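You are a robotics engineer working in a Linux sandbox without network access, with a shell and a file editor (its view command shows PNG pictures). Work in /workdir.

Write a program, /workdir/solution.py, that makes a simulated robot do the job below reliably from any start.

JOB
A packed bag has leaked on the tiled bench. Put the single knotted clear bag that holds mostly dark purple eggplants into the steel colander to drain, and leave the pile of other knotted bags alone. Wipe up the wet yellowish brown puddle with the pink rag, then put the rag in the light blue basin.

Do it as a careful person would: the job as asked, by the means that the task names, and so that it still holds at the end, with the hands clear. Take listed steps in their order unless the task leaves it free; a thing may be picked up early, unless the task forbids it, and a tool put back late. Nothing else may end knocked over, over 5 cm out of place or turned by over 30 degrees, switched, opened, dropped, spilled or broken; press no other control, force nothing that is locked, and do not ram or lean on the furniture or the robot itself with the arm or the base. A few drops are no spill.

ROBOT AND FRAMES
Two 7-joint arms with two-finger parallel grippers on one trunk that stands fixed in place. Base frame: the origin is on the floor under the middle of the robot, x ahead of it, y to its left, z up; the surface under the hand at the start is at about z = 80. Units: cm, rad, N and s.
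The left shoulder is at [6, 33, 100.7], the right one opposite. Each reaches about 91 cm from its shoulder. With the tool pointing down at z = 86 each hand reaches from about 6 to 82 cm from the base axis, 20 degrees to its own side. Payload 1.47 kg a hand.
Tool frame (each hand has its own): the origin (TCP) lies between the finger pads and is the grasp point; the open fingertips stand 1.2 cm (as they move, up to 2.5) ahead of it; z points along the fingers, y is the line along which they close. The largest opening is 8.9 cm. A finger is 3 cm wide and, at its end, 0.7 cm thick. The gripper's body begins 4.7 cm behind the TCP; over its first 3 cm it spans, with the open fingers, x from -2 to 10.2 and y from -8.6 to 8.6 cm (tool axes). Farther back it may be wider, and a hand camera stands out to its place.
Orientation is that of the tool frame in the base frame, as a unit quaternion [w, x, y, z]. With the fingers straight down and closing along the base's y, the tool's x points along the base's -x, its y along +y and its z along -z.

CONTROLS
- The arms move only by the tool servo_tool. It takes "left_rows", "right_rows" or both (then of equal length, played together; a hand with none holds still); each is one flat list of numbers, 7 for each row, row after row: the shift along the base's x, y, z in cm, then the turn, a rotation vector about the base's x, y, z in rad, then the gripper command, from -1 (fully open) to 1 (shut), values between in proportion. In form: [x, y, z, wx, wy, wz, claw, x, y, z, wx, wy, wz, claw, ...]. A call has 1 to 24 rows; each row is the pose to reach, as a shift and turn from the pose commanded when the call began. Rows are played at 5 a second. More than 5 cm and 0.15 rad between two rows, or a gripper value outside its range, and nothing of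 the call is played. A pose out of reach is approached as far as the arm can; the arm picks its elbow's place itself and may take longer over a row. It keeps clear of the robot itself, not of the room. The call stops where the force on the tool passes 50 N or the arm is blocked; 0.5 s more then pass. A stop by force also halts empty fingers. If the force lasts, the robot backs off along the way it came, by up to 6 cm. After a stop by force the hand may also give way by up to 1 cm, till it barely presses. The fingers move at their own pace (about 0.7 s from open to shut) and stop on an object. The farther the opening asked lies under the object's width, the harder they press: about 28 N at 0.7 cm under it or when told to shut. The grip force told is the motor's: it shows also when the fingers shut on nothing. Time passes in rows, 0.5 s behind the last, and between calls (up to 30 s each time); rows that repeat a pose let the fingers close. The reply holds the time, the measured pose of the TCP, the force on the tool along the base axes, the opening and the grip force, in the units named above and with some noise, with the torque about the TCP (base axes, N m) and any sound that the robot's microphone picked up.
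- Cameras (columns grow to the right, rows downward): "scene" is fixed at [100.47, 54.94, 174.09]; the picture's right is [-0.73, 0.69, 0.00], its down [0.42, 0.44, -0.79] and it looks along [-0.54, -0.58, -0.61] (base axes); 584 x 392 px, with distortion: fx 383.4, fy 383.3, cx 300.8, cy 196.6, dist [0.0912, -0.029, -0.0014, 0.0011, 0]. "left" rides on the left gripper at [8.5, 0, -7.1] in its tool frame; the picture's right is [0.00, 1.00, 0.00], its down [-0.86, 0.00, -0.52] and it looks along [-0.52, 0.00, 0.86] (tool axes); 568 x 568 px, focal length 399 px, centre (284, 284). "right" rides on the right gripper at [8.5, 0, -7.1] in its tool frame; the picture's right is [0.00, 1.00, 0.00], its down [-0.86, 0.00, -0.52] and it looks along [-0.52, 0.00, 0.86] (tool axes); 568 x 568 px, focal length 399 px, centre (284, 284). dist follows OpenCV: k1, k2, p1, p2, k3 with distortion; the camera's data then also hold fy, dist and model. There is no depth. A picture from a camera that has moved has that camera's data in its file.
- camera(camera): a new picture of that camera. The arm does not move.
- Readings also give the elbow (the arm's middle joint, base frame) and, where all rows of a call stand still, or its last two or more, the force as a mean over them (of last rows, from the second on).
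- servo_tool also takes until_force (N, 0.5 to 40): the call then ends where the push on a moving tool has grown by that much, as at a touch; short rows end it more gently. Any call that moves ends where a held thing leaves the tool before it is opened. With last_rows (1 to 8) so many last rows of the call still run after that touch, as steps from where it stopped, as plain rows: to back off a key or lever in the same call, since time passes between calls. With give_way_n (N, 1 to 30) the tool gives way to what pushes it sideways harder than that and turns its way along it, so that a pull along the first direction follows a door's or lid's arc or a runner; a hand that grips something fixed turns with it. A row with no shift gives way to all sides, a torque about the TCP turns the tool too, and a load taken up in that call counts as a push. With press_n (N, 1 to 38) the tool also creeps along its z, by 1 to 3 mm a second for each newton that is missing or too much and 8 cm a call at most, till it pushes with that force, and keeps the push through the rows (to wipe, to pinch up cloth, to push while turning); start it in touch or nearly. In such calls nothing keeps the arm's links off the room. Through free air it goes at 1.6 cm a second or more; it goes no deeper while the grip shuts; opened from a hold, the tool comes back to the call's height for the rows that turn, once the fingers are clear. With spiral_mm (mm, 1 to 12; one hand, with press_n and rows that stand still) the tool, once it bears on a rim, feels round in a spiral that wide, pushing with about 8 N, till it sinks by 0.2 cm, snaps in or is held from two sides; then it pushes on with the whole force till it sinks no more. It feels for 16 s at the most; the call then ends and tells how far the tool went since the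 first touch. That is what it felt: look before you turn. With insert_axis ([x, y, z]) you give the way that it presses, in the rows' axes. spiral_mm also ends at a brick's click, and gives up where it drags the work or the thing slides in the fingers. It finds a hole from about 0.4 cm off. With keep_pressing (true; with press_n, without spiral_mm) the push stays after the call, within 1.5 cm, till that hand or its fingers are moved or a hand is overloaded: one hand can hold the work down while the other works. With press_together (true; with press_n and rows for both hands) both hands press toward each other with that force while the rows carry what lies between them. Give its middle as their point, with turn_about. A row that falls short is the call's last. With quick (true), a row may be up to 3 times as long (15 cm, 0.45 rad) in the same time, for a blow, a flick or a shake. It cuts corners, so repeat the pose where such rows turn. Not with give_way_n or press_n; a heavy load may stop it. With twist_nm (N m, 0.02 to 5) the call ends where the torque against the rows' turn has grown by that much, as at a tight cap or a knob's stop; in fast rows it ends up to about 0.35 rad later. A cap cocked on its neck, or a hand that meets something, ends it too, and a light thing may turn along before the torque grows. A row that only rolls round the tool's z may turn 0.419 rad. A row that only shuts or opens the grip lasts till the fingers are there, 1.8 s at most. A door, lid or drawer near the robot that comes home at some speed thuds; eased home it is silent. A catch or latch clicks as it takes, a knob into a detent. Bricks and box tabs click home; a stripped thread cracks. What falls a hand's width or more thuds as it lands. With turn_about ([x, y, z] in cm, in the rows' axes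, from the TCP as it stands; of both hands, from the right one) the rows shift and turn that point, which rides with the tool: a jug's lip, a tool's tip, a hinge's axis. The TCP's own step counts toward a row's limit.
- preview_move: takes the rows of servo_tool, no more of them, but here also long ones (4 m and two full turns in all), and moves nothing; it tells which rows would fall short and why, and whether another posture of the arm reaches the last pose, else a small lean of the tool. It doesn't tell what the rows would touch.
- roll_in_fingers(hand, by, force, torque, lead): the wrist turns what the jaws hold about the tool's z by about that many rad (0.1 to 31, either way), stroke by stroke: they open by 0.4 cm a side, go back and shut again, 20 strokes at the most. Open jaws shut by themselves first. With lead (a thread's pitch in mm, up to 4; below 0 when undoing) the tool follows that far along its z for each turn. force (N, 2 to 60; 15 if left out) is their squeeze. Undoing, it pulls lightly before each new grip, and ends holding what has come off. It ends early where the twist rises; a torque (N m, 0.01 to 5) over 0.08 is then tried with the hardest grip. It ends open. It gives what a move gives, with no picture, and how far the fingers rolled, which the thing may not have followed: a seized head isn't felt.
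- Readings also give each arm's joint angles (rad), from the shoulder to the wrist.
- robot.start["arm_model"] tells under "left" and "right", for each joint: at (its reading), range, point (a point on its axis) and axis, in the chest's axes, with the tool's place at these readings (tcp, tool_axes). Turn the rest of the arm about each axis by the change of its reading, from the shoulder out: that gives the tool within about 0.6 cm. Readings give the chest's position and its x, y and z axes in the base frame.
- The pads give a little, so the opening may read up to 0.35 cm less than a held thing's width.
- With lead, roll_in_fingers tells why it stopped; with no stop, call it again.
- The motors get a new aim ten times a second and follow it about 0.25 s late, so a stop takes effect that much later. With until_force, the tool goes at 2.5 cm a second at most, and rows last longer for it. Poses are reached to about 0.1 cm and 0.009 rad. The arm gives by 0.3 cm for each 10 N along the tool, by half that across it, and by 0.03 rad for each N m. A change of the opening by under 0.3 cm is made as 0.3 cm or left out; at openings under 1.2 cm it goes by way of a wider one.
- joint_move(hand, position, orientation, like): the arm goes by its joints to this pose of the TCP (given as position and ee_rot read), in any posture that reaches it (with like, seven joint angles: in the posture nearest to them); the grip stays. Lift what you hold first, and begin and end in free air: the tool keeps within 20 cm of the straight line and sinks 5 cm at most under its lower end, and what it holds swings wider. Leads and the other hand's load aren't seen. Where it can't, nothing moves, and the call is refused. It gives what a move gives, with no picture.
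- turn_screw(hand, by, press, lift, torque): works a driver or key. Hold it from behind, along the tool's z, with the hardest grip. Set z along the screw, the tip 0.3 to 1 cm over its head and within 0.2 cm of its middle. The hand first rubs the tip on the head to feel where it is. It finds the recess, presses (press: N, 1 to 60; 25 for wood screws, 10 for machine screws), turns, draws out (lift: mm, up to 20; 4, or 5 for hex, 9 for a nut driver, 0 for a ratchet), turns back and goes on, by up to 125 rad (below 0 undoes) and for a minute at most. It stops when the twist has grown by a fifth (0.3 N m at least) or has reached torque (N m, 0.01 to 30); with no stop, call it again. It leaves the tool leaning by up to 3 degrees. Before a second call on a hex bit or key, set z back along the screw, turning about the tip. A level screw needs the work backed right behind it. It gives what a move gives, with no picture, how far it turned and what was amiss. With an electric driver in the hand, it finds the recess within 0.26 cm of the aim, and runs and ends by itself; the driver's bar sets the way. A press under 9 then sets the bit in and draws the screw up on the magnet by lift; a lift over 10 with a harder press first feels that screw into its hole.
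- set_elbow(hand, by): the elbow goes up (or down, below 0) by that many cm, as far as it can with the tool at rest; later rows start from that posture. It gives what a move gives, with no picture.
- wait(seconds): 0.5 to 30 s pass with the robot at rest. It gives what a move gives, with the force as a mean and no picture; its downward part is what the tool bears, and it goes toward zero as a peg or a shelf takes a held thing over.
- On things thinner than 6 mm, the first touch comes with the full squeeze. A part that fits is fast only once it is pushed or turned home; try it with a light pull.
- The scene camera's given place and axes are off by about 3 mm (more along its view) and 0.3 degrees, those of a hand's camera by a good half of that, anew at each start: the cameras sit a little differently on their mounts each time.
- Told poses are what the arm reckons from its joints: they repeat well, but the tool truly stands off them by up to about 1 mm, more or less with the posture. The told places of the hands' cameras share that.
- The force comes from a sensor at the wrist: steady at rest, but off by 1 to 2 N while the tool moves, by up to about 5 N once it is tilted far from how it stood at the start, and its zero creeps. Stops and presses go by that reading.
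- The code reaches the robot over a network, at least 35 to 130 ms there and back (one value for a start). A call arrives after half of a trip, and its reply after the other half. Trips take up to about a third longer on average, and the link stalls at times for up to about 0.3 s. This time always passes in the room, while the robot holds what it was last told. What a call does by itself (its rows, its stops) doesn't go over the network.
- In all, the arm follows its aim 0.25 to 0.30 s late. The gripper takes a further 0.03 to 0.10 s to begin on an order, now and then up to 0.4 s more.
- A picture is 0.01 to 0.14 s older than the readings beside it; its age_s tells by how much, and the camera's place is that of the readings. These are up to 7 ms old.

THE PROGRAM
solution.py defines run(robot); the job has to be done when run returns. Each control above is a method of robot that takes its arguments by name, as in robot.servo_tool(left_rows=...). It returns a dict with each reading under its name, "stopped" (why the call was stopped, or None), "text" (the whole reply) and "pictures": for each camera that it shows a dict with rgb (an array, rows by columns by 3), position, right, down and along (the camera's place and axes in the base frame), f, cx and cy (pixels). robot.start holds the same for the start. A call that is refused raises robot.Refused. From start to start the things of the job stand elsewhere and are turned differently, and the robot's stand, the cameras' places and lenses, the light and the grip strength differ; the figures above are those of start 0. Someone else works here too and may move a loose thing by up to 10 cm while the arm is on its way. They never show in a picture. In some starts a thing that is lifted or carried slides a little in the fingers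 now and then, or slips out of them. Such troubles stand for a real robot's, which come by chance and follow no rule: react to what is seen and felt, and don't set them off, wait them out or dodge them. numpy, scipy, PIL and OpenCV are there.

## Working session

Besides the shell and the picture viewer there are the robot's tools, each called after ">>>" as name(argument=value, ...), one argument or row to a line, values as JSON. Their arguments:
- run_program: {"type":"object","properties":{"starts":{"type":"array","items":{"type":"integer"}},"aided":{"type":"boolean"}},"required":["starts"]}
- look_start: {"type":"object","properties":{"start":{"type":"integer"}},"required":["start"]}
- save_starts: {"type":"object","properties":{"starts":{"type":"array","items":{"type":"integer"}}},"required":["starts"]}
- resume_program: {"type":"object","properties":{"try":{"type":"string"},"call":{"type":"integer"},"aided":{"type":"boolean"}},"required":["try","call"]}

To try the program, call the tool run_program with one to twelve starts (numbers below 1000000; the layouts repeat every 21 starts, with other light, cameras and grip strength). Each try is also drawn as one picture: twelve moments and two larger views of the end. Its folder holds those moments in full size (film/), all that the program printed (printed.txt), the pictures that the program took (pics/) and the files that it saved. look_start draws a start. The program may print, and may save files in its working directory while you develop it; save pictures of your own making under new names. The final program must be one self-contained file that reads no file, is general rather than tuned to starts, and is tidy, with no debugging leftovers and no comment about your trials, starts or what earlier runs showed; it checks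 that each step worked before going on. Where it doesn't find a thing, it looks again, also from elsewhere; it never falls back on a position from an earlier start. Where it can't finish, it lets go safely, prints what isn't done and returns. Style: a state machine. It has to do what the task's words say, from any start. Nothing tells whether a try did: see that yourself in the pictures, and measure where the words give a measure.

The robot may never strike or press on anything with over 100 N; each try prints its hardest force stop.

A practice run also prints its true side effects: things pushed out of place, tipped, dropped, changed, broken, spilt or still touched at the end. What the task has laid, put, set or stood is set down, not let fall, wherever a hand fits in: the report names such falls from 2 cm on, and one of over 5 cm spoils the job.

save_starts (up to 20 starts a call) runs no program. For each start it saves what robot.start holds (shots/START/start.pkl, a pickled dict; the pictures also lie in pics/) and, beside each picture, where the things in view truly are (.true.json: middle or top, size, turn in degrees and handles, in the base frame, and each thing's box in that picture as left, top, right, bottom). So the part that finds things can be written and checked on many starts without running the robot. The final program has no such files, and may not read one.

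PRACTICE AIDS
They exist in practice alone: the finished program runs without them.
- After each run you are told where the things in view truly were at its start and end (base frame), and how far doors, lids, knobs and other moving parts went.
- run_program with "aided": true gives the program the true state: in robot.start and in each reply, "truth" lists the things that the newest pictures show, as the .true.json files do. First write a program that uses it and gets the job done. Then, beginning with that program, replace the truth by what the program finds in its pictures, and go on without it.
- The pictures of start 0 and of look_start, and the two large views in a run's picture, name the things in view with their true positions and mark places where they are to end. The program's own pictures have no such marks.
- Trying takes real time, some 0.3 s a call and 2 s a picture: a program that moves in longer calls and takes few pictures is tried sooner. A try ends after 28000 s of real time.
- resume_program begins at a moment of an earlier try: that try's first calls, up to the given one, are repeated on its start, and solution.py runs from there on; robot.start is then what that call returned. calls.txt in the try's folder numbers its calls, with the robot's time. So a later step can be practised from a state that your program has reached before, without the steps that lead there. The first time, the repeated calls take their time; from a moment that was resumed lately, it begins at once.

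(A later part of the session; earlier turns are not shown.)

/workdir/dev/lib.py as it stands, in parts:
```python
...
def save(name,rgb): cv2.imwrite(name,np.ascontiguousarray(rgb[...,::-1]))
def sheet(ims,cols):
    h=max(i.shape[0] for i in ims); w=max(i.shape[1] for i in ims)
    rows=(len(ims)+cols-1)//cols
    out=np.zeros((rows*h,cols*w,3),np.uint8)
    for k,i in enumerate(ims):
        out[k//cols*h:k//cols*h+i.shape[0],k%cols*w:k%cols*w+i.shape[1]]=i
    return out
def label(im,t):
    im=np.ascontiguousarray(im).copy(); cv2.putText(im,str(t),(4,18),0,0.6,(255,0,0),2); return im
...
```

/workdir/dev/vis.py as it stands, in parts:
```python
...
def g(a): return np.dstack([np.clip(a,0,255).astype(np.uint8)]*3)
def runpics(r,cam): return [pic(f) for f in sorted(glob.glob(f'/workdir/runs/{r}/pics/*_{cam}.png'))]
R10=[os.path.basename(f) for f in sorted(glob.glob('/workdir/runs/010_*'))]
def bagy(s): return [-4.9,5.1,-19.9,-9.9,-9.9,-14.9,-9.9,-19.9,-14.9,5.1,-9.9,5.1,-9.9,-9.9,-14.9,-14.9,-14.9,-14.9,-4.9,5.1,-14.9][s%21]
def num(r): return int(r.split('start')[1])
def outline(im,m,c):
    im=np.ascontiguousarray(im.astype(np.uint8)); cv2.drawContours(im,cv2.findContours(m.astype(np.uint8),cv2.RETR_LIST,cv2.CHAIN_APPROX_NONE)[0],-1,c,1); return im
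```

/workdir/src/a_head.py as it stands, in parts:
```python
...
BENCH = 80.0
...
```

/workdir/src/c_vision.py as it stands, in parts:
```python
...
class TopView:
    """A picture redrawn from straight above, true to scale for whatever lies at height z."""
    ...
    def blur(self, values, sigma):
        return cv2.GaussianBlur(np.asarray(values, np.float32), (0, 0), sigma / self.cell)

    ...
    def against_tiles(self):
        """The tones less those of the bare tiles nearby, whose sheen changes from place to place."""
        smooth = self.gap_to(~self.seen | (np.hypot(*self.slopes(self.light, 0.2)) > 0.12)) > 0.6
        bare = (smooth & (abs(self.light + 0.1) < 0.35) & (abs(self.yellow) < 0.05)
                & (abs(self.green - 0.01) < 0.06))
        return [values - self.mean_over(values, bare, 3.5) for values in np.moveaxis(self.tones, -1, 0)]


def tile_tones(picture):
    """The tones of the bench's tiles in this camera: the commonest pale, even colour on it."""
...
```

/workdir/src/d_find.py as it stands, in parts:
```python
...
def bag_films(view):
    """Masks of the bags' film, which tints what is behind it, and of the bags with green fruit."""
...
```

```bash
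cd /workdir; cat src/a_head.py src/b_motion.py
```

```text
"""Drain the leaking bag in the colander, wipe up its puddle, and put the rag in the basin.

The job is a state machine (class Job). The left hand moves the bag and then watches the
bench; the right hand works the rag. Lengths are in cm and angles in rad, in the base frame.
"""
from dataclasses import dataclass

import cv2
import numpy as np
from scipy import ndimage, signal
from scipy.spatial.transform import Rotation

BENCH = 80.0
OPEN = 8.9
SHOULDER = {"left": np.array([6.0, 33.0, 100.7]), "right": np.array([6.0, -33.0, 100.7])}
ARM_SPAN, WRIST_OFFSET, HAND_LENGTH = 63.6, 7.6, 24.7
CAMERA_AT = np.array([8.5, 0.0, -7.1])
CAMERA_LOOKS = np.array([-0.52, 0.0, 0.854])
POINTING_DOWN = Rotation.from_euler("y", np.pi)


def unit(angle):
    return np.array([np.cos(angle), np.sin(angle)])


def bearing(vector):
    return float(np.arctan2(vector[1], vector[0]))


def distance(a, b):
    return float(np.hypot(a[0] - b[0], a[1] - b[1]))


def nearest_turn(angle, to, period=2 * np.pi):
    """The angle that equals `angle` up to whole periods and lies nearest to `to`."""
    return angle + period * np.round((to - angle) / period)


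# ---------------------------------------------------------------------------------- motion
# A pose is [x, y, z, yaw, lean_x, lean_y]. The yaw is the bearing from the hand's camera to
# its fingers, counted without wrapping so that the wrist stays off its stops. The lean is the
# way the fingertips are tilted from straight down; its length is the tilt.

def attitude(pose):
    return (Rotation.from_rotvec([pose[5], -pose[4], 0]) * Rotation.from_euler("z", pose[3])
            * POINTING_DOWN)


def pose_from(position, rotation, near_yaw):
    fingers = rotation.apply([0, 0, 1])
    lean = np.arccos(np.clip(-fingers[2], -1, 1)) * unit(bearing(fingers))
    upright = Rotation.from_rotvec([-lean[1], lean[0], 0]) * rotation
    return np.array([*position, nearest_turn(bearing(upright.apply([-1, 0, 0])), near_yaw), *lean])


class Hand:
    """One arm: its last readings and the poses that it can take."""

    def __init__(self, side, reply):
        self.side = side
        self.shoulder = SHOULDER[side]
        self.opening = OPEN
        self.read(reply)

    def read(self, reply):
        position = reply[self.side + "_position"]
        w, x, y, z = reply[self.side + "_ee_rot"]
        wrist = reply[self.side + "_joint angles"][6] * (1 if self.side == "left" else -1)
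        self.pose = pose_from(position, Rotation.from_quat([x, y, z, w]),
                              self.easy_yaw(position) + wrist)
        self.width = reply[self.side + "_width"]
        self.squeeze = reply[self.side + "_grasp_force"]
        self.push = reply[self.side + "_wrist_force"][2]
        self.elbow_height = reply[self.side + "_elbow"][2]

    def outward(self, point):
        return bearing(np.subtract(point[:2], self.shoulder[:2]))

    def easy_yaw(self, point):
        """The yaw that leaves the wrist in the middle of its range: camera on the far side."""
        return self.outward(point) + np.pi

    def lean_needed(self, point):
        """The least outward lean with which the point is in reach, or None."""
        lean = np.arange(0, 1.1, 0.02)
        out = (distance(point, self.shoulder) - HAND_LENGTH * np.sin(lean)
               - WRIST_OFFSET * np.cos(lean))
        up = point[2] - self.shoulder[2] + HAND_LENGTH * np.cos(lean) - WRIST_OFFSET * np.sin(lean)
        enough = lean[np.hypot(out, up) <= ARM_SPAN]
        return enough[0] if len(enough) else None

    def at(self, xy, z, yaw=None, lean=0.0):
        """A pose that leans outward by `lean`, or by as much more as the reach asks for."""
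        point = [xy[0], xy[1], z]
        needed = self.lean_needed(point)
        lean = max(lean, 1.0 if needed is None else needed)
        yaw = self.pose[3] if yaw is None else yaw
        return np.array([*point, yaw, *(lean * unit(self.outward(point)))])

    def raised_to(self, z):
        return self.at(self.pose, z, lean=np.hypot(*self.pose[4:]))

    def looking(self, eye, target, yaw):
        """The pose that puts the hand's camera at `eye`, aimed at `target`."""
        rotation = attitude([0, 0, 0, yaw, 0, 0])
        swing, _ = Rotation.align_vectors([np.subtract(target, eye)], [rotation.apply(CAMERA_LOOKS)])
        rotation = swing * rotation
        return pose_from(eye - rotation.apply(CAMERA_AT), rotation, yaw)

    def steps(self, waypoints, step):
        """Waypoints cut into poses that lie at most one row apart."""
        poses, last = [], self.pose
        for pose in waypoints:
            change = pose - last
            turn = abs(change[3]) + np.hypot(*change[4:])
            count = max(1, int(np.ceil(max(np.linalg.norm(change[:3]) / step, turn / 0.13))))
            poses += [last + change * k / count for k in range(1, count + 1)]
            last = pose
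        return poses

    def rows(self, poses):
        back = attitude(self.pose).inv()
        claw = float(np.clip(1 - 2 * self.opening / OPEN, -1, 1))
        return [float(value) for pose in poses for value in
                (*(pose[:3] - self.pose[:3]), *(attitude(pose) * back).as_rotvec(), claw)]


class Rig:
    """The robot's controls in terms of poses."""

    def __init__(self, robot):
        self.robot = robot
        self.left, self.right = Hand("left", robot.start), Hand("right", robot.start)
        self.stopped = None

    def note(self, reply):
        self.left.read(reply)
        self.right.read(reply)
        self.stopped = reply["stopped"]

    def play(self, plans, **options):
        self.note(self.robot.servo_tool(
            **{hand.side + "_rows": hand.rows(poses) for hand, poses in plans.items()}, **options))

    def move_together(self, routes, step=4.0, **options):
        """Take each hand through its waypoints. False if a hand was stopped or fell short."""
        plans = {hand: hand.steps(route, step) for hand, route in routes.items()}
        length = max(len(poses) for poses in plans.values())
        plans = {hand: poses + poses[-1:] * (length - len(poses)) for hand, poses in plans.items()}
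        for first in range(0, length, 24):
            part = {hand: poses[first:first + 24] for hand, poses in plans.items()}
            if "press_n" in options:
                part = {hand: [np.r_[pose[:2], hand.pose[2:]] for pose in poses]
                        for hand, poses in part.items()}
            self.play(part, **options)
            if self.stopped or any(distance(hand.pose, poses[-1]) > 0.9 or (
                    "press_n" not in options and abs(hand.pose[2] - poses[-1][2]) > 1.4)
                    for hand, poses in part.items()):
                return False
        return True

    def move(self, hand, *waypoints, step=4.0, **options):
        return self.move_together({hand: waypoints}, step, **options)

    def grip(self, hand, opening, rows=3, **options):
        hand.opening = opening
        self.play({hand: [hand.pose] * rows}, **options)

    def wait(self, seconds):
        self.note(self.robot.wait(seconds=seconds))

    def picture(self, camera):
        return self.robot.camera(camera=camera)["pictures"][camera]
```

```bash
cd /workdir; cat src/c_vision.py src/d_find.py
```

```text
# ---------------------------------------------------------------------------------- vision

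def project(picture, points):
    """Pixel coordinates of points in a picture; those it cannot show land outside of it."""
    offset = np.asarray(points, float) - picture["position"]
    depth = offset @ picture["along"]
    x = offset @ picture["right"] / np.maximum(depth, 1e-3)
    y = offset @ picture["down"] / np.maximum(depth, 1e-3)
    r2 = x * x + y * y
    if picture.get("dist") is not None:
        k1, k2, p1, p2, k3 = picture["dist"]
        gain = 1 + r2 * (k1 + r2 * (k2 + r2 * k3))
        x, y = (x * gain + 2 * p1 * x * y + p2 * (r2 + 2 * x * x),
                y * gain + 2 * p2 * x * y + p1 * (r2 + 2 * y * y))
    pixels = np.stack([picture["f"] * x + picture["cx"],
                       picture.get("fy", picture["f"]) * y + picture["cy"]], -1)
    return np.where(((depth > 1) & (r2 < 2))[..., None], pixels, -9).astype(np.float32)


def tones(rgb):
    """Lightness, yellowness and greenness as logarithms, so that a colour cast only adds to them."""
    red, green, blue = np.moveaxis(np.log(np.asarray(rgb, np.float32) + 8), -1, 0)
    return np.stack([(red + green + blue) / 3, (red + green) / 2 - blue,
                     green - (red + blue) / 2], -1)


class TopView:
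    """A picture redrawn from straight above, true to scale for whatever lies at height z."""

    def __init__(self, picture, z, middle, half, cell, tile=None):
        self.cell, self.z, self.eye = cell, z, np.asarray(picture["position"])
        self.corner = np.subtract(middle[:2], half)
        counts = np.round(2 * np.broadcast_to(half, 2) / cell).astype(int) + 1
        self.xy = self.corner + cell * np.moveaxis(np.indices(counts), 0, -1)
        pixels = project(picture, np.dstack([self.xy, np.full(counts, z)]))
        rgb = cv2.GaussianBlur(picture["rgb"].astype(np.float32), (0, 0), 0.8)
        self.rgb = cv2.remap(rgb, pixels, None, cv2.INTER_LINEAR, borderMode=cv2.BORDER_REPLICATE)
        self.seen = ((pixels >= 1) & (pixels <= np.subtract(rgb.shape[1::-1], 2))).all(-1)
        self.tones = tones(self.rgb) - (0 if tile is None else tile)
        self.light, self.yellow, self.green = np.moveaxis(self.tones, -1, 0)

    def disc(self, radius):
        size = 2 * int(round(radius / self.cell)) + 1
        return cv2.getStructuringElement(cv2.MORPH_ELLIPSE, (size, size))

    def blur(self, values, sigma):
        return cv2.GaussianBlur(np.asarray(values, np.float32), (0, 0), sigma / self.cell)

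    def mean_over(self, values, mask, sigma):
        """The local mean of the values in the mask; it fades to zero far from the mask."""
        return self.blur(values * mask, sigma) / (self.blur(mask, sigma) + 1e-3)

    def opened(self, mask, radius):
        return cv2.morphologyEx(mask.astype(np.uint8), cv2.MORPH_OPEN, self.disc(radius)) > 0

    def closed(self, mask, radius):
        return cv2.morphologyEx(mask.astype(np.uint8), cv2.MORPH_CLOSE, self.disc(radius)) > 0

    def gap_to(self, mask):
        if not mask.any():
            return np.full(mask.shape, 1e3)
        return ndimage.distance_transform_edt(~mask) * self.cell

    def away_from(self, point):
        return np.linalg.norm(self.xy - point[:2], axis=-1)

    def area(self, mask):
        return mask.sum() * self.cell ** 2

    def blobs(self, mask, least_area):
        """The connected parts of a mask, largest first."""
        labels, count = ndimage.label(mask)
        sizes = np.bincount(labels.ravel(), minlength=count + 1)[1:] * self.cell ** 2
        return [labels == k + 1 for k in np.argsort(-sizes) if sizes[k] >= least_area]

    def hull(self, mask):
        filled = np.zeros(mask.shape, np.uint8)
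        cv2.fillConvexPoly(filled, cv2.convexHull(cv2.findNonZero(mask.astype(np.uint8))), 1)
        return filled > 0

    def slopes(self, values, sigma):
        return np.gradient(self.blur(values, sigma), self.cell)

    def against_tiles(self):
        """The tones less those of the bare tiles nearby, whose sheen changes from place to place."""
        smooth = self.gap_to(~self.seen | (np.hypot(*self.slopes(self.light, 0.2)) > 0.12)) > 0.6
        bare = (smooth & (abs(self.light + 0.1) < 0.35) & (abs(self.yellow) < 0.05)
                & (abs(self.green - 0.01) < 0.06))
        return [values - self.mean_over(values, bare, 3.5) for values in np.moveaxis(self.tones, -1, 0)]


def tile_tones(picture):
    """The tones of the bench's tiles in this camera: the commonest pale, even colour on it."""
    view = TopView(picture, BENCH, (48, 0), (24, 80), 0.5)
    even = view.seen & (np.hypot(*view.slopes(view.light, 0.5)) < 0.05)
    samples = view.tones[even & (view.light > np.percentile(view.light[view.seen], 70) - 0.35)]
    tile = np.median(samples, 0)
    for width in (0.08, 0.05, 0.03, 0.03):
        weights = np.exp(-np.square((samples - tile)[:, 1:] / width).sum(1) / 2)
        tile = np.average(samples, 0, weights + 1e-9)
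    return tile


@dataclass
class Bowl:
    """A round vessel as the cameras know it."""
    name: str
    radius: float
    rim: float
    floor: float
    colour: callable


COLANDER = Bowl("colander", 11.4, BENCH + 12.4, BENCH + 2.5, lambda view: (
    (view.light < -0.25) & (view.light > -1.6) & (abs(view.yellow - 0.04) < 0.1) & (view.green < 0.12)))
BASIN = Bowl("basin", 10.0, BENCH + 11.8, BENCH + 0.8, lambda view: (
    (view.yellow < -0.12) & (view.light > -0.9) & (abs(view.green) < 0.2)))


def find_bowl(picture, tile, bowl, middle, half):
    """The middle of a bowl: a round edge of its size at rim height, with its colour inside."""
    view = TopView(picture, bowl.rim, middle, np.add(half, bowl.radius + 2), 0.25, tile)
    inside = view.gap_to(~view.seen) > 0.5
    slopes = [complex(1, 0) * dx + 1j * dy for dx, dy in
              (view.slopes(view.light, 0.25), view.slopes(2.5 * view.yellow, 0.25))]
    edges = inside * sum(s * s for s in slopes) / (sum(abs(s) ** 2 for s in slopes) + 0.1 ** 2)
    reach = int((bowl.radius + 1.5) / view.cell)
    dx, dy = np.mgrid[-reach:reach + 1, -reach:reach + 1] * view.cell
    ring = np.exp(-np.square((np.hypot(dx, dy) - bowl.radius) / 0.35) / 2)
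    disc = np.hypot(dx, dy) < bowl.radius - 1

    def total(values, kernel):
        return signal.fftconvolve(values, kernel / abs(kernel).sum(), "same").real

    roundness = total(edges, ring * np.exp(-2j * np.arctan2(dy, dx)))
    filling = total(bowl.colour(view) & inside, disc) / (total(inside, disc) + 0.05)
    score = roundness * np.clip(filling / 0.4, 0, 1)
    best = np.unravel_index(score.argmax(), score.shape)
    return view.xy[best] if score[best] > 0.3 else None


@dataclass
class Bag:
    """The dark bag: the middle of its fruit, their narrowest way, and what else is in a bag near it."""
    middle: np.ndarray
    across: float
    neighbours: np.ndarray


def bag_films(view):
    """Masks of the bags' film, which tints what is behind it, and of the bags with green fruit."""
    light, yellow, green = view.against_tiles()
    film = (view.seen & (view.blur(green - yellow / 2, 0.2) > 0.025) & (light > -0.9)
            & (yellow > -0.13) & (green < 0.22))
    film = view.opened(ndimage.binary_fill_holes(view.closed(film, 0.4)), 0.8)
    green_fruit = view.opened(film & (view.blur(yellow + green, 0.3) > 0.075) & (light < -0.1), 0.7)
    others = np.zeros_like(film)
    for blob in view.blobs(view.closed(green_fruit, 1.5), 8):
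        others |= view.hull(blob)
    return film, view.gap_to(others) < 0.6, light


def find_bag(picture, tile, middle, half):
    """The bag of dark fruit that lies by itself on the tiles."""
    view = TopView(picture, BENCH + 2, middle, half, 0.15 if np.max(half) < 25 else 0.25, tile)
    film, others, light = bag_films(view)
    crinkled = np.hypot(*view.slopes(view.light, 0.15)) > 0.12
    tiles = (view.light > -0.45) & (abs(view.yellow) < 0.06) & (abs(view.green) < 0.07) & ~film
    best, best_score = None, 0
    for core in view.blobs(view.opened(film & ~others, 2.2), 30):
        body = film & ~others & (view.gap_to(core) < 1.2)
        gap = view.gap_to(body)
        around = view.seen & (gap > 1.5) & (gap < 4)
        fruit = view.opened(view.closed(body & (light < -0.2), 0.3), 0.7) & body
        score = tiles[around].mean() * crinkled[body].mean()
        if (view.area(body) < 110 and view.area(fruit) > 18 and tiles[around].mean() > 0.35
                and crinkled[body].mean() > 0.35 and score > best_score):
            best, best_score = (body, fruit), score
    if best is None:
        return None
    body, fruit = best
    angles = np.arange(0, np.pi, 0.03)
    across = angles[np.ptp(view.xy[view.hull(fruit)] @ unit(angles), axis=0).argmin()]
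    axes = np.array([unit(across), unit(across + np.pi / 2)])
    middles = [(spread.min(0) + spread.max(0)) / 2 for spread in
               (view.xy[fruit] @ axes.T, view.xy[body] @ axes.T)]
    neighbours = view.xy[others | (film & (view.gap_to(others) < 2) & (view.gap_to(body) > 0.8))]
    return Bag((0.6 * middles[0] + 0.4 * middles[1]) @ axes, across, neighbours[::7])


def pink(view):
    return view.seen & (view.green < -0.27) & (view.yellow < 0.2 - 0.2 * view.green) & (view.light > -1.1)


def find_rag(picture, tile, middle, half, z=BENCH + 1):
    """The points that the pink rag covers."""
    view = TopView(picture, z, middle, half, 0.25, tile)
    patches = view.opened(pink(view), 0.25)
    for blob in view.blobs(view.gap_to(patches) < 3, 40):
        if view.area(blob & patches) > 12:
            return view.xy[view.hull(blob & patches)]
    return None


def find_puddle(picture, tile, middle, half):
    """The points that the puddle covers: an even, yellowish brown patch among the tiles."""
    view = TopView(picture, BENCH, middle, half, 0.2, tile)
    wet = view.seen & (view.yellow > 0.12) & (view.green > 0.02) & (view.light > -0.7)
    for blob in view.blobs(view.opened(ndimage.binary_fill_holes(view.closed(wet, 0.3)), 0.9), 15):
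        gap = view.gap_to(blob)
        around = view.seen & (gap > 1) & (gap < 3)
        _, yellow, green = np.median(view.tones[blob], 0)
        if (view.area(blob) < 250 and green > 0.17 * yellow and green < 0.6 * yellow
                and (abs(view.yellow[around]) < 0.1).mean() > 0.75
                and (view.light[around] > -0.4).mean() > 0.6):
            return view.xy[blob]
    return None
```

```bash
cd /workdir; cat src/x_collect.py; cat dev/lib.py dev/vis.py dev/t_find.py; ls runs; nproc
```

```text
def thing(r, name, k=0):
    return [t for t in r['truth'] if t['name'] == name][k]
def run(robot):
    rig = Rig(robot); L, R = rig.left, rig.right
    bag = np.array([t for t in robot.start['truth'] if t['name']=='knotted bag' and t['centre'][0]>36][0]['centre'])
    col = np.array(thing(robot.start,'colander')['centre'])
    rag = np.array(thing(robot.start,'pink rag')['centre'])
    bas = np.array(thing(robot.start,'small basin')['centre'])
    pud = np.array([41,bag[1]-16.1,80])
    def say(ok, n):
        if not ok: print('FAIL',n,rig.stopped,L.pose.round(2),R.pose.round(2))
        if min(L.elbow_height,R.elbow_height)<112: print('elbow',n,L.elbow_height,R.elbow_height)
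    def snap(c):
        r=robot.camera(camera=c)
        print(c,[(t['name'],t['centre']) for t in r['truth'] if t['name'] in('knotted bag','colander','pink rag','small basin')])
    say(rig.move_together({L:[L.at(bag,106,1.57)],R:[R.at([50,-55],118,R.easy_yaw([50,-55]))]}),0); snap('left'); snap('right')
    say(rig.move_together({L:[L.at(bag,97,1.57)],R:[R.at(rag-[14,0,0],106,R.easy_yaw(rag),0.55)]}),1); snap('left'); snap('right')
    say(rig.move_together({L:[L.at(bag,91.5,1.57)],R:[R.at(rag-[6,0,0],92,R.easy_yaw(rag),0.65)]}),2); snap('left'); snap('right')
    say(rig.move_together({L:[L.at(bag,104),L.at(col,104)],R:[R.raised_to(105),R.at(bas,112,R.easy_yaw(bas))]}),3); snap('left'); snap('right')
    say(rig.move(L,L.looking(pud+[-2,17,32],pud,0.3)),4); snap('left')
import pickle, json, numpy as np, cv2
def load(s): return pickle.load(open(f'/workdir/shots/{s}/start.pkl','rb'))
def truth(s,cam='scene'): return json.load(open(f'/workdir/shots/{s}/pics/000_{cam}.true.json'))['things']
def save(name,rgb): cv2.imwrite(name,np.ascontiguousarray(rgb[...,::-1]))
def sheet(ims,cols):
    h=max(i.shape[0] for i in ims); w=max(i.shape[1] for i in ims)
    rows=(len(ims)+cols-1)//cols
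    out=np.zeros((rows*h,cols*w,3),np.uint8)
    for k,i in enumerate(ims):
        out[k//cols*h:k//cols*h+i.shape[0],k%cols*w:k%cols*w+i.shape[1]]=i
    return out
def label(im,t):
    im=np.ascontiguousarray(im).copy(); cv2.putText(im,str(t),(4,18),0,0.6,(255,0,0),2); return im
import glob, os
def rd(f): return cv2.imread(f)[...,::-1]
def pic(f):
    d=json.load(open(f.replace('.png','.json'))); d={k:(np.array(v) if isinstance(v,list) else v) for k,v in d.items()}; d['rgb']=np.ascontiguousarray(rd(f)); return d
def runsheet(run,pat='*',cols=4,scale=1.,out='/workdir/dev/s0.png',sel=slice(None)):
    fs=sorted(glob.glob(f'/workdir/runs/{run}*/pics/{pat}.png'))[sel]
    save(out,sheet([label(cv2.resize(rd(f),None,fx=scale,fy=scale,interpolation=cv2.INTER_AREA),os.path.basename(f)[:-4]) for f in fs],cols))
def ray(p,u,v):
    if p.get('dist') is not None:
        K=np.array([[p['f'],0,p['cx']],[0,p.get('fy',p['f']),p['cy']],[0,0,1]])
        x,y=cv2.undistortPoints(np.array([[[u,v]]],float),K,np.array(p['dist'],float))[0,0]
    else: x,y=(u-p['cx'])/p['f'],(v-p['cy'])/p['f']
    d=p['along']+x*p['right']+y*p['down']; return d/np.linalg.norm(d)
def proj(p,X):
    D=np.asarray(X,float)-p['position']; z=D@p['along']; x=D@p['right']/z; y=D@p['down']/z
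    if p.get('dist') is not None:
        k1,k2,p1,p2,k3=p['dist']; r=x*x+y*y; g=1+k1*r+k2*r*r+k3*r**3
        x,y=x*g+2*p1*x*y+p2*(r+2*x*x),y*g+p1*(r+2*y*y)+2*p2*x*y
    return np.stack([p['f']*x+p['cx'],p.get('fy',p['f'])*y+p['cy']],-1)
def tri(obs):
    A=np.zeros((3,3));b=np.zeros(3)
    for p,u,v in obs:
        d=ray(p,u,v);M=np.eye(3)-np.outer(d,d);A+=M;b+=M@p['position']
    return np.linalg.solve(A,b)
def ortho(p,x0,x1,y0,y1,z,res=0.1):
    X,Y=np.meshgrid(np.arange(x0,x1,res),np.arange(y0,y1,res),indexing='ij')
    uv=proj(p,np.stack([X,Y,X*0+z],-1)).astype(np.float32)
    return cv2.remap(p['rgb'],uv[...,0],uv[...,1],cv2.INTER_LINEAR)
from lib import *
exec(open('/workdir/src/a_head.py').read()+open('/workdir/src/b_motion.py').read()+open('/workdir/src/c_vision.py').read()+open('/workdir/src/d_find.py').read())
def g(a): return np.dstack([np.clip(a,0,255).astype(np.uint8)]*3)
def runpics(r,cam): return [pic(f) for f in sorted(glob.glob(f'/workdir/runs/{r}/pics/*_{cam}.png'))]
R10=[os.path.basename(f) for f in sorted(glob.glob('/workdir/runs/010_*'))]
def bagy(s): return [-4.9,5.1,-19.9,-9.9,-9.9,-14.9,-9.9,-19.9,-14.9,5.1,-9.9,5.1,-9.9,-9.9,-14.9,-14.9,-14.9,-14.9,-4.9,5.1,-14.9][s%21]
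def num(r): return int(r.split('start')[1])
def outline(im,m,c):
    im=np.ascontiguousarray(im.astype(np.uint8)); cv2.drawContours(im,cv2.findContours(m.astype(np.uint8),cv2.RETR_LIST,cv2.CHAIN_APPROX_NONE)[0],-1,c,1); return im
from vis import *
import time
np.set_printoptions(precision=2,suppress=True)
E={}
def test(tag,s,cam,p,t,T):
    by=bagy(s)
    res=dict(col=(find_bowl(p,t,COLANDER,(48,0),(28,80)),T['colander']['centre'][:2]),bas=(find_bowl(p,t,BASIN,(48,0),(28,80)),T['small basin']['centre'][:2]))
    b=find_bag(p,t,(45,0),(25,70)); res['bag']=(None if b is None else b.middle,(37.1,by))
    if b is not None: E.setdefault(('ang',tag),[]).append([nearest_turn(b.across,0,np.pi),0])
    r=find_rag(p,t,(62,-10),(42,75)); res['rag']=(None if r is None else r.mean(0),(86.7,by-43))
    r=find_puddle(p,t,(45,0),(25,70)); res['pud']=(None if r is None else r.mean(0),(41,by-16.1))
    for n,(got,tr) in res.items():
        if got is None: E.setdefault((n,tag),[]).append([np.nan]*2); continue
        e=got-tr; E.setdefault((n,tag),[]).append(e)
        if np.hypot(*e)>{'col':1,'bas':1,'bag':1.6,'rag':5,'pud':3}[n]: print('BAD',n,tag,s,e)
t0=time.time()
for s in range(80):
    d=load(s); T={t['name']:t for t in truth(s)}
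    for cam,p in d['pictures'].items(): test(cam,s,cam,p,tile_tones(p),T)
for r in R10:
    s=num(r); T={t['name']:t for t in truth(s)}
    for cam in ('left','right'):
        P=runpics(r,cam); t=tile_tones(P[0])
        for i,p in enumerate(P[1:]): test(f'{cam}{i+1}',s,cam,p,t,T)
for k in sorted(E):
    a=np.array(E[k],float); ok=~np.isnan(a[:,0])
    if ok.any(): print(k,f'{ok.sum()}/{len(a)}',a[ok].mean(0),a[ok].std(0),np.abs(a[ok]).max(0))
print(time.time()-t0)
003_start2
004_start2
005_start0
005_start3
005_start4
005_start6
006_start2
006_start3
007_start3
010_start10
010_start16
010_start23
010_start28
010_start4
010_start43
010_start62
010_start75
2
```

```bash
cd /workdir/dev; cat > t1.py <<'E'
from vis import *
ims=[]
for r in R10[:6]:
    s=num(r); P=runpics(r,'left'); t=tile_tones(P[0])
    for i in (1,2,3):
        ims.append(label(cv2.resize(P[i]['rgb'],None,fx=.55,fy=.55,interpolation=cv2.INTER_AREA),f'{s}/{i}'))
save('s0.png',sheet(ims,6))
E
python t1.py
```

```text
(no output)
```

View /workdir/dev/s0.png

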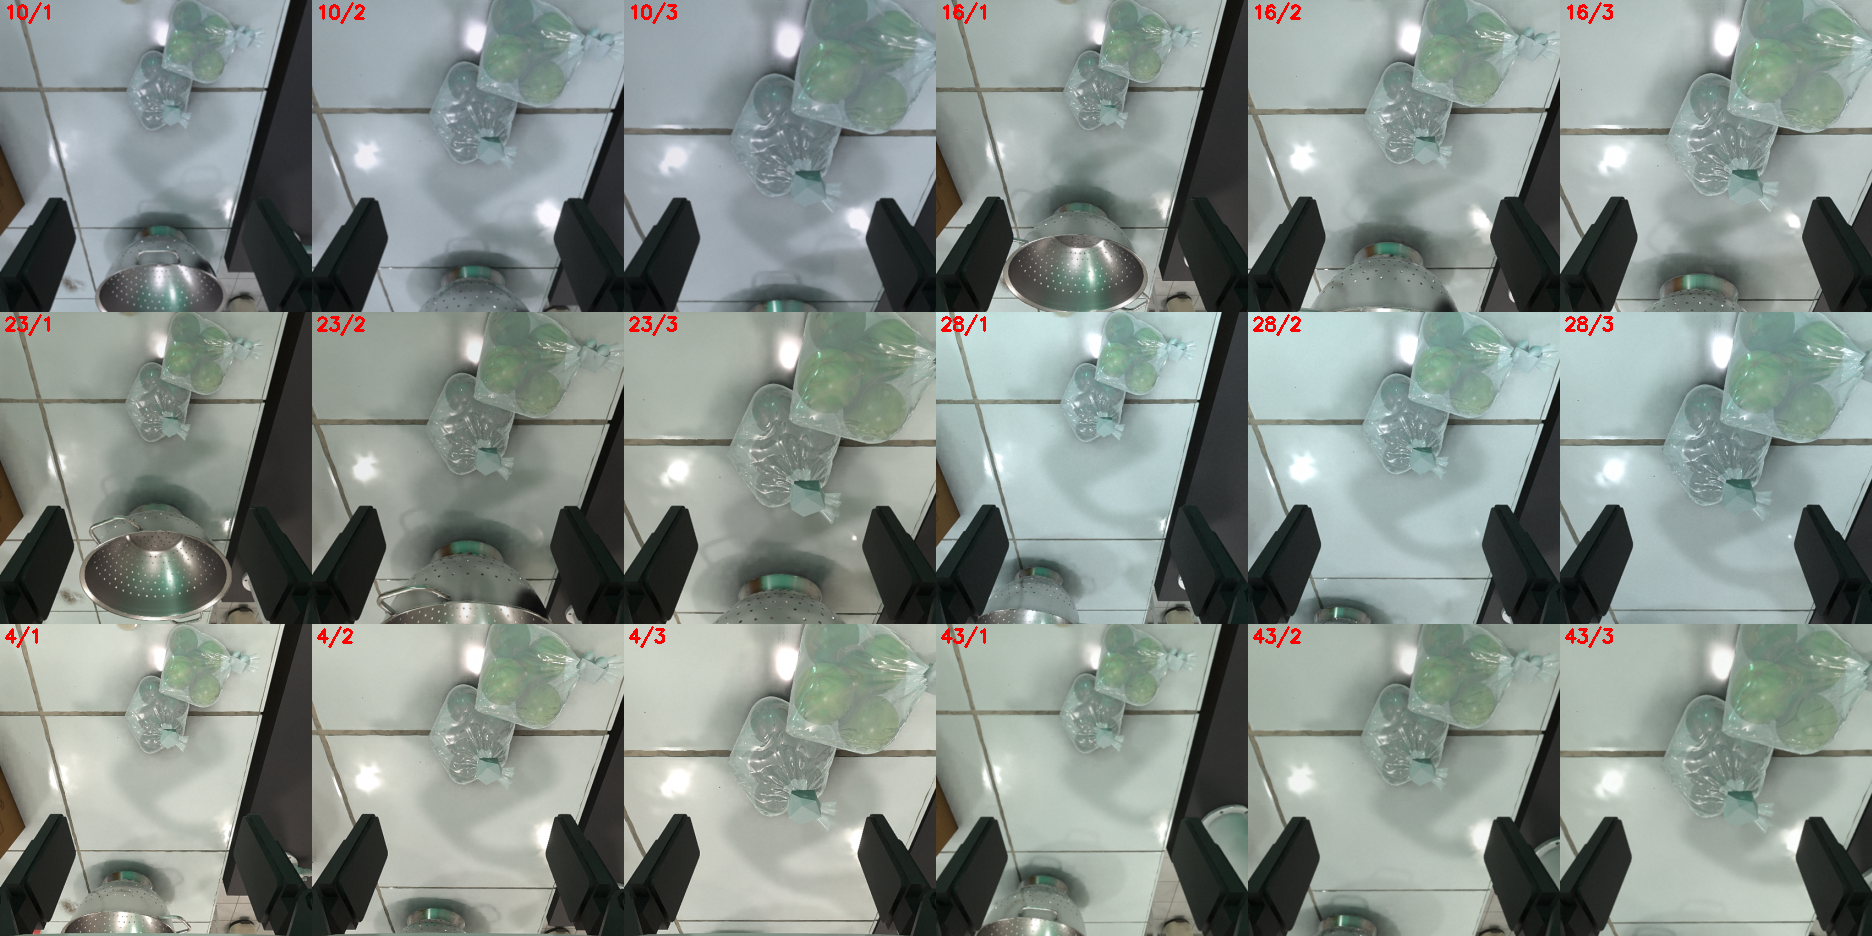

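View /workdir/start0/pics/000_scene.png

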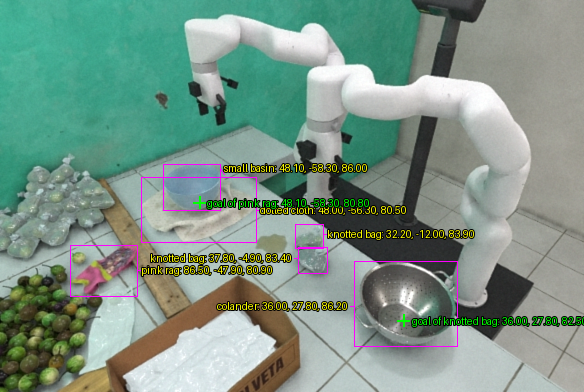

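```bash
cd /workdir/dev; cat > t1.py <<'E'
from vis import *
ims=[]
def show(p,t,by,tag):
    v=TopView(p,BENCH+2,(36,by-2),13,0.1,t)
    film,others,light=bag_films(v)
    l,y,gr=v.against_tiles()
    ims.extend([label(outline(outline(v.rgb,film,(255,0,0)),others,(0,0,255)),tag),g(255+light*400),g(60+v.blur(gr-y/2,.2)*1500),g(60+v.blur(gr+y,.2)*800)])
for r in R10[:4]:
    s=num(r); P=runpics(r,'left'); t=tile_tones(P[0])
    for i in (0,1,3):
        show(P[i],t,bagy(s),f'{s}/{i}')
save('s0.png',sheet(ims,8))
E
python t1.py
```

```text
(no output)
```

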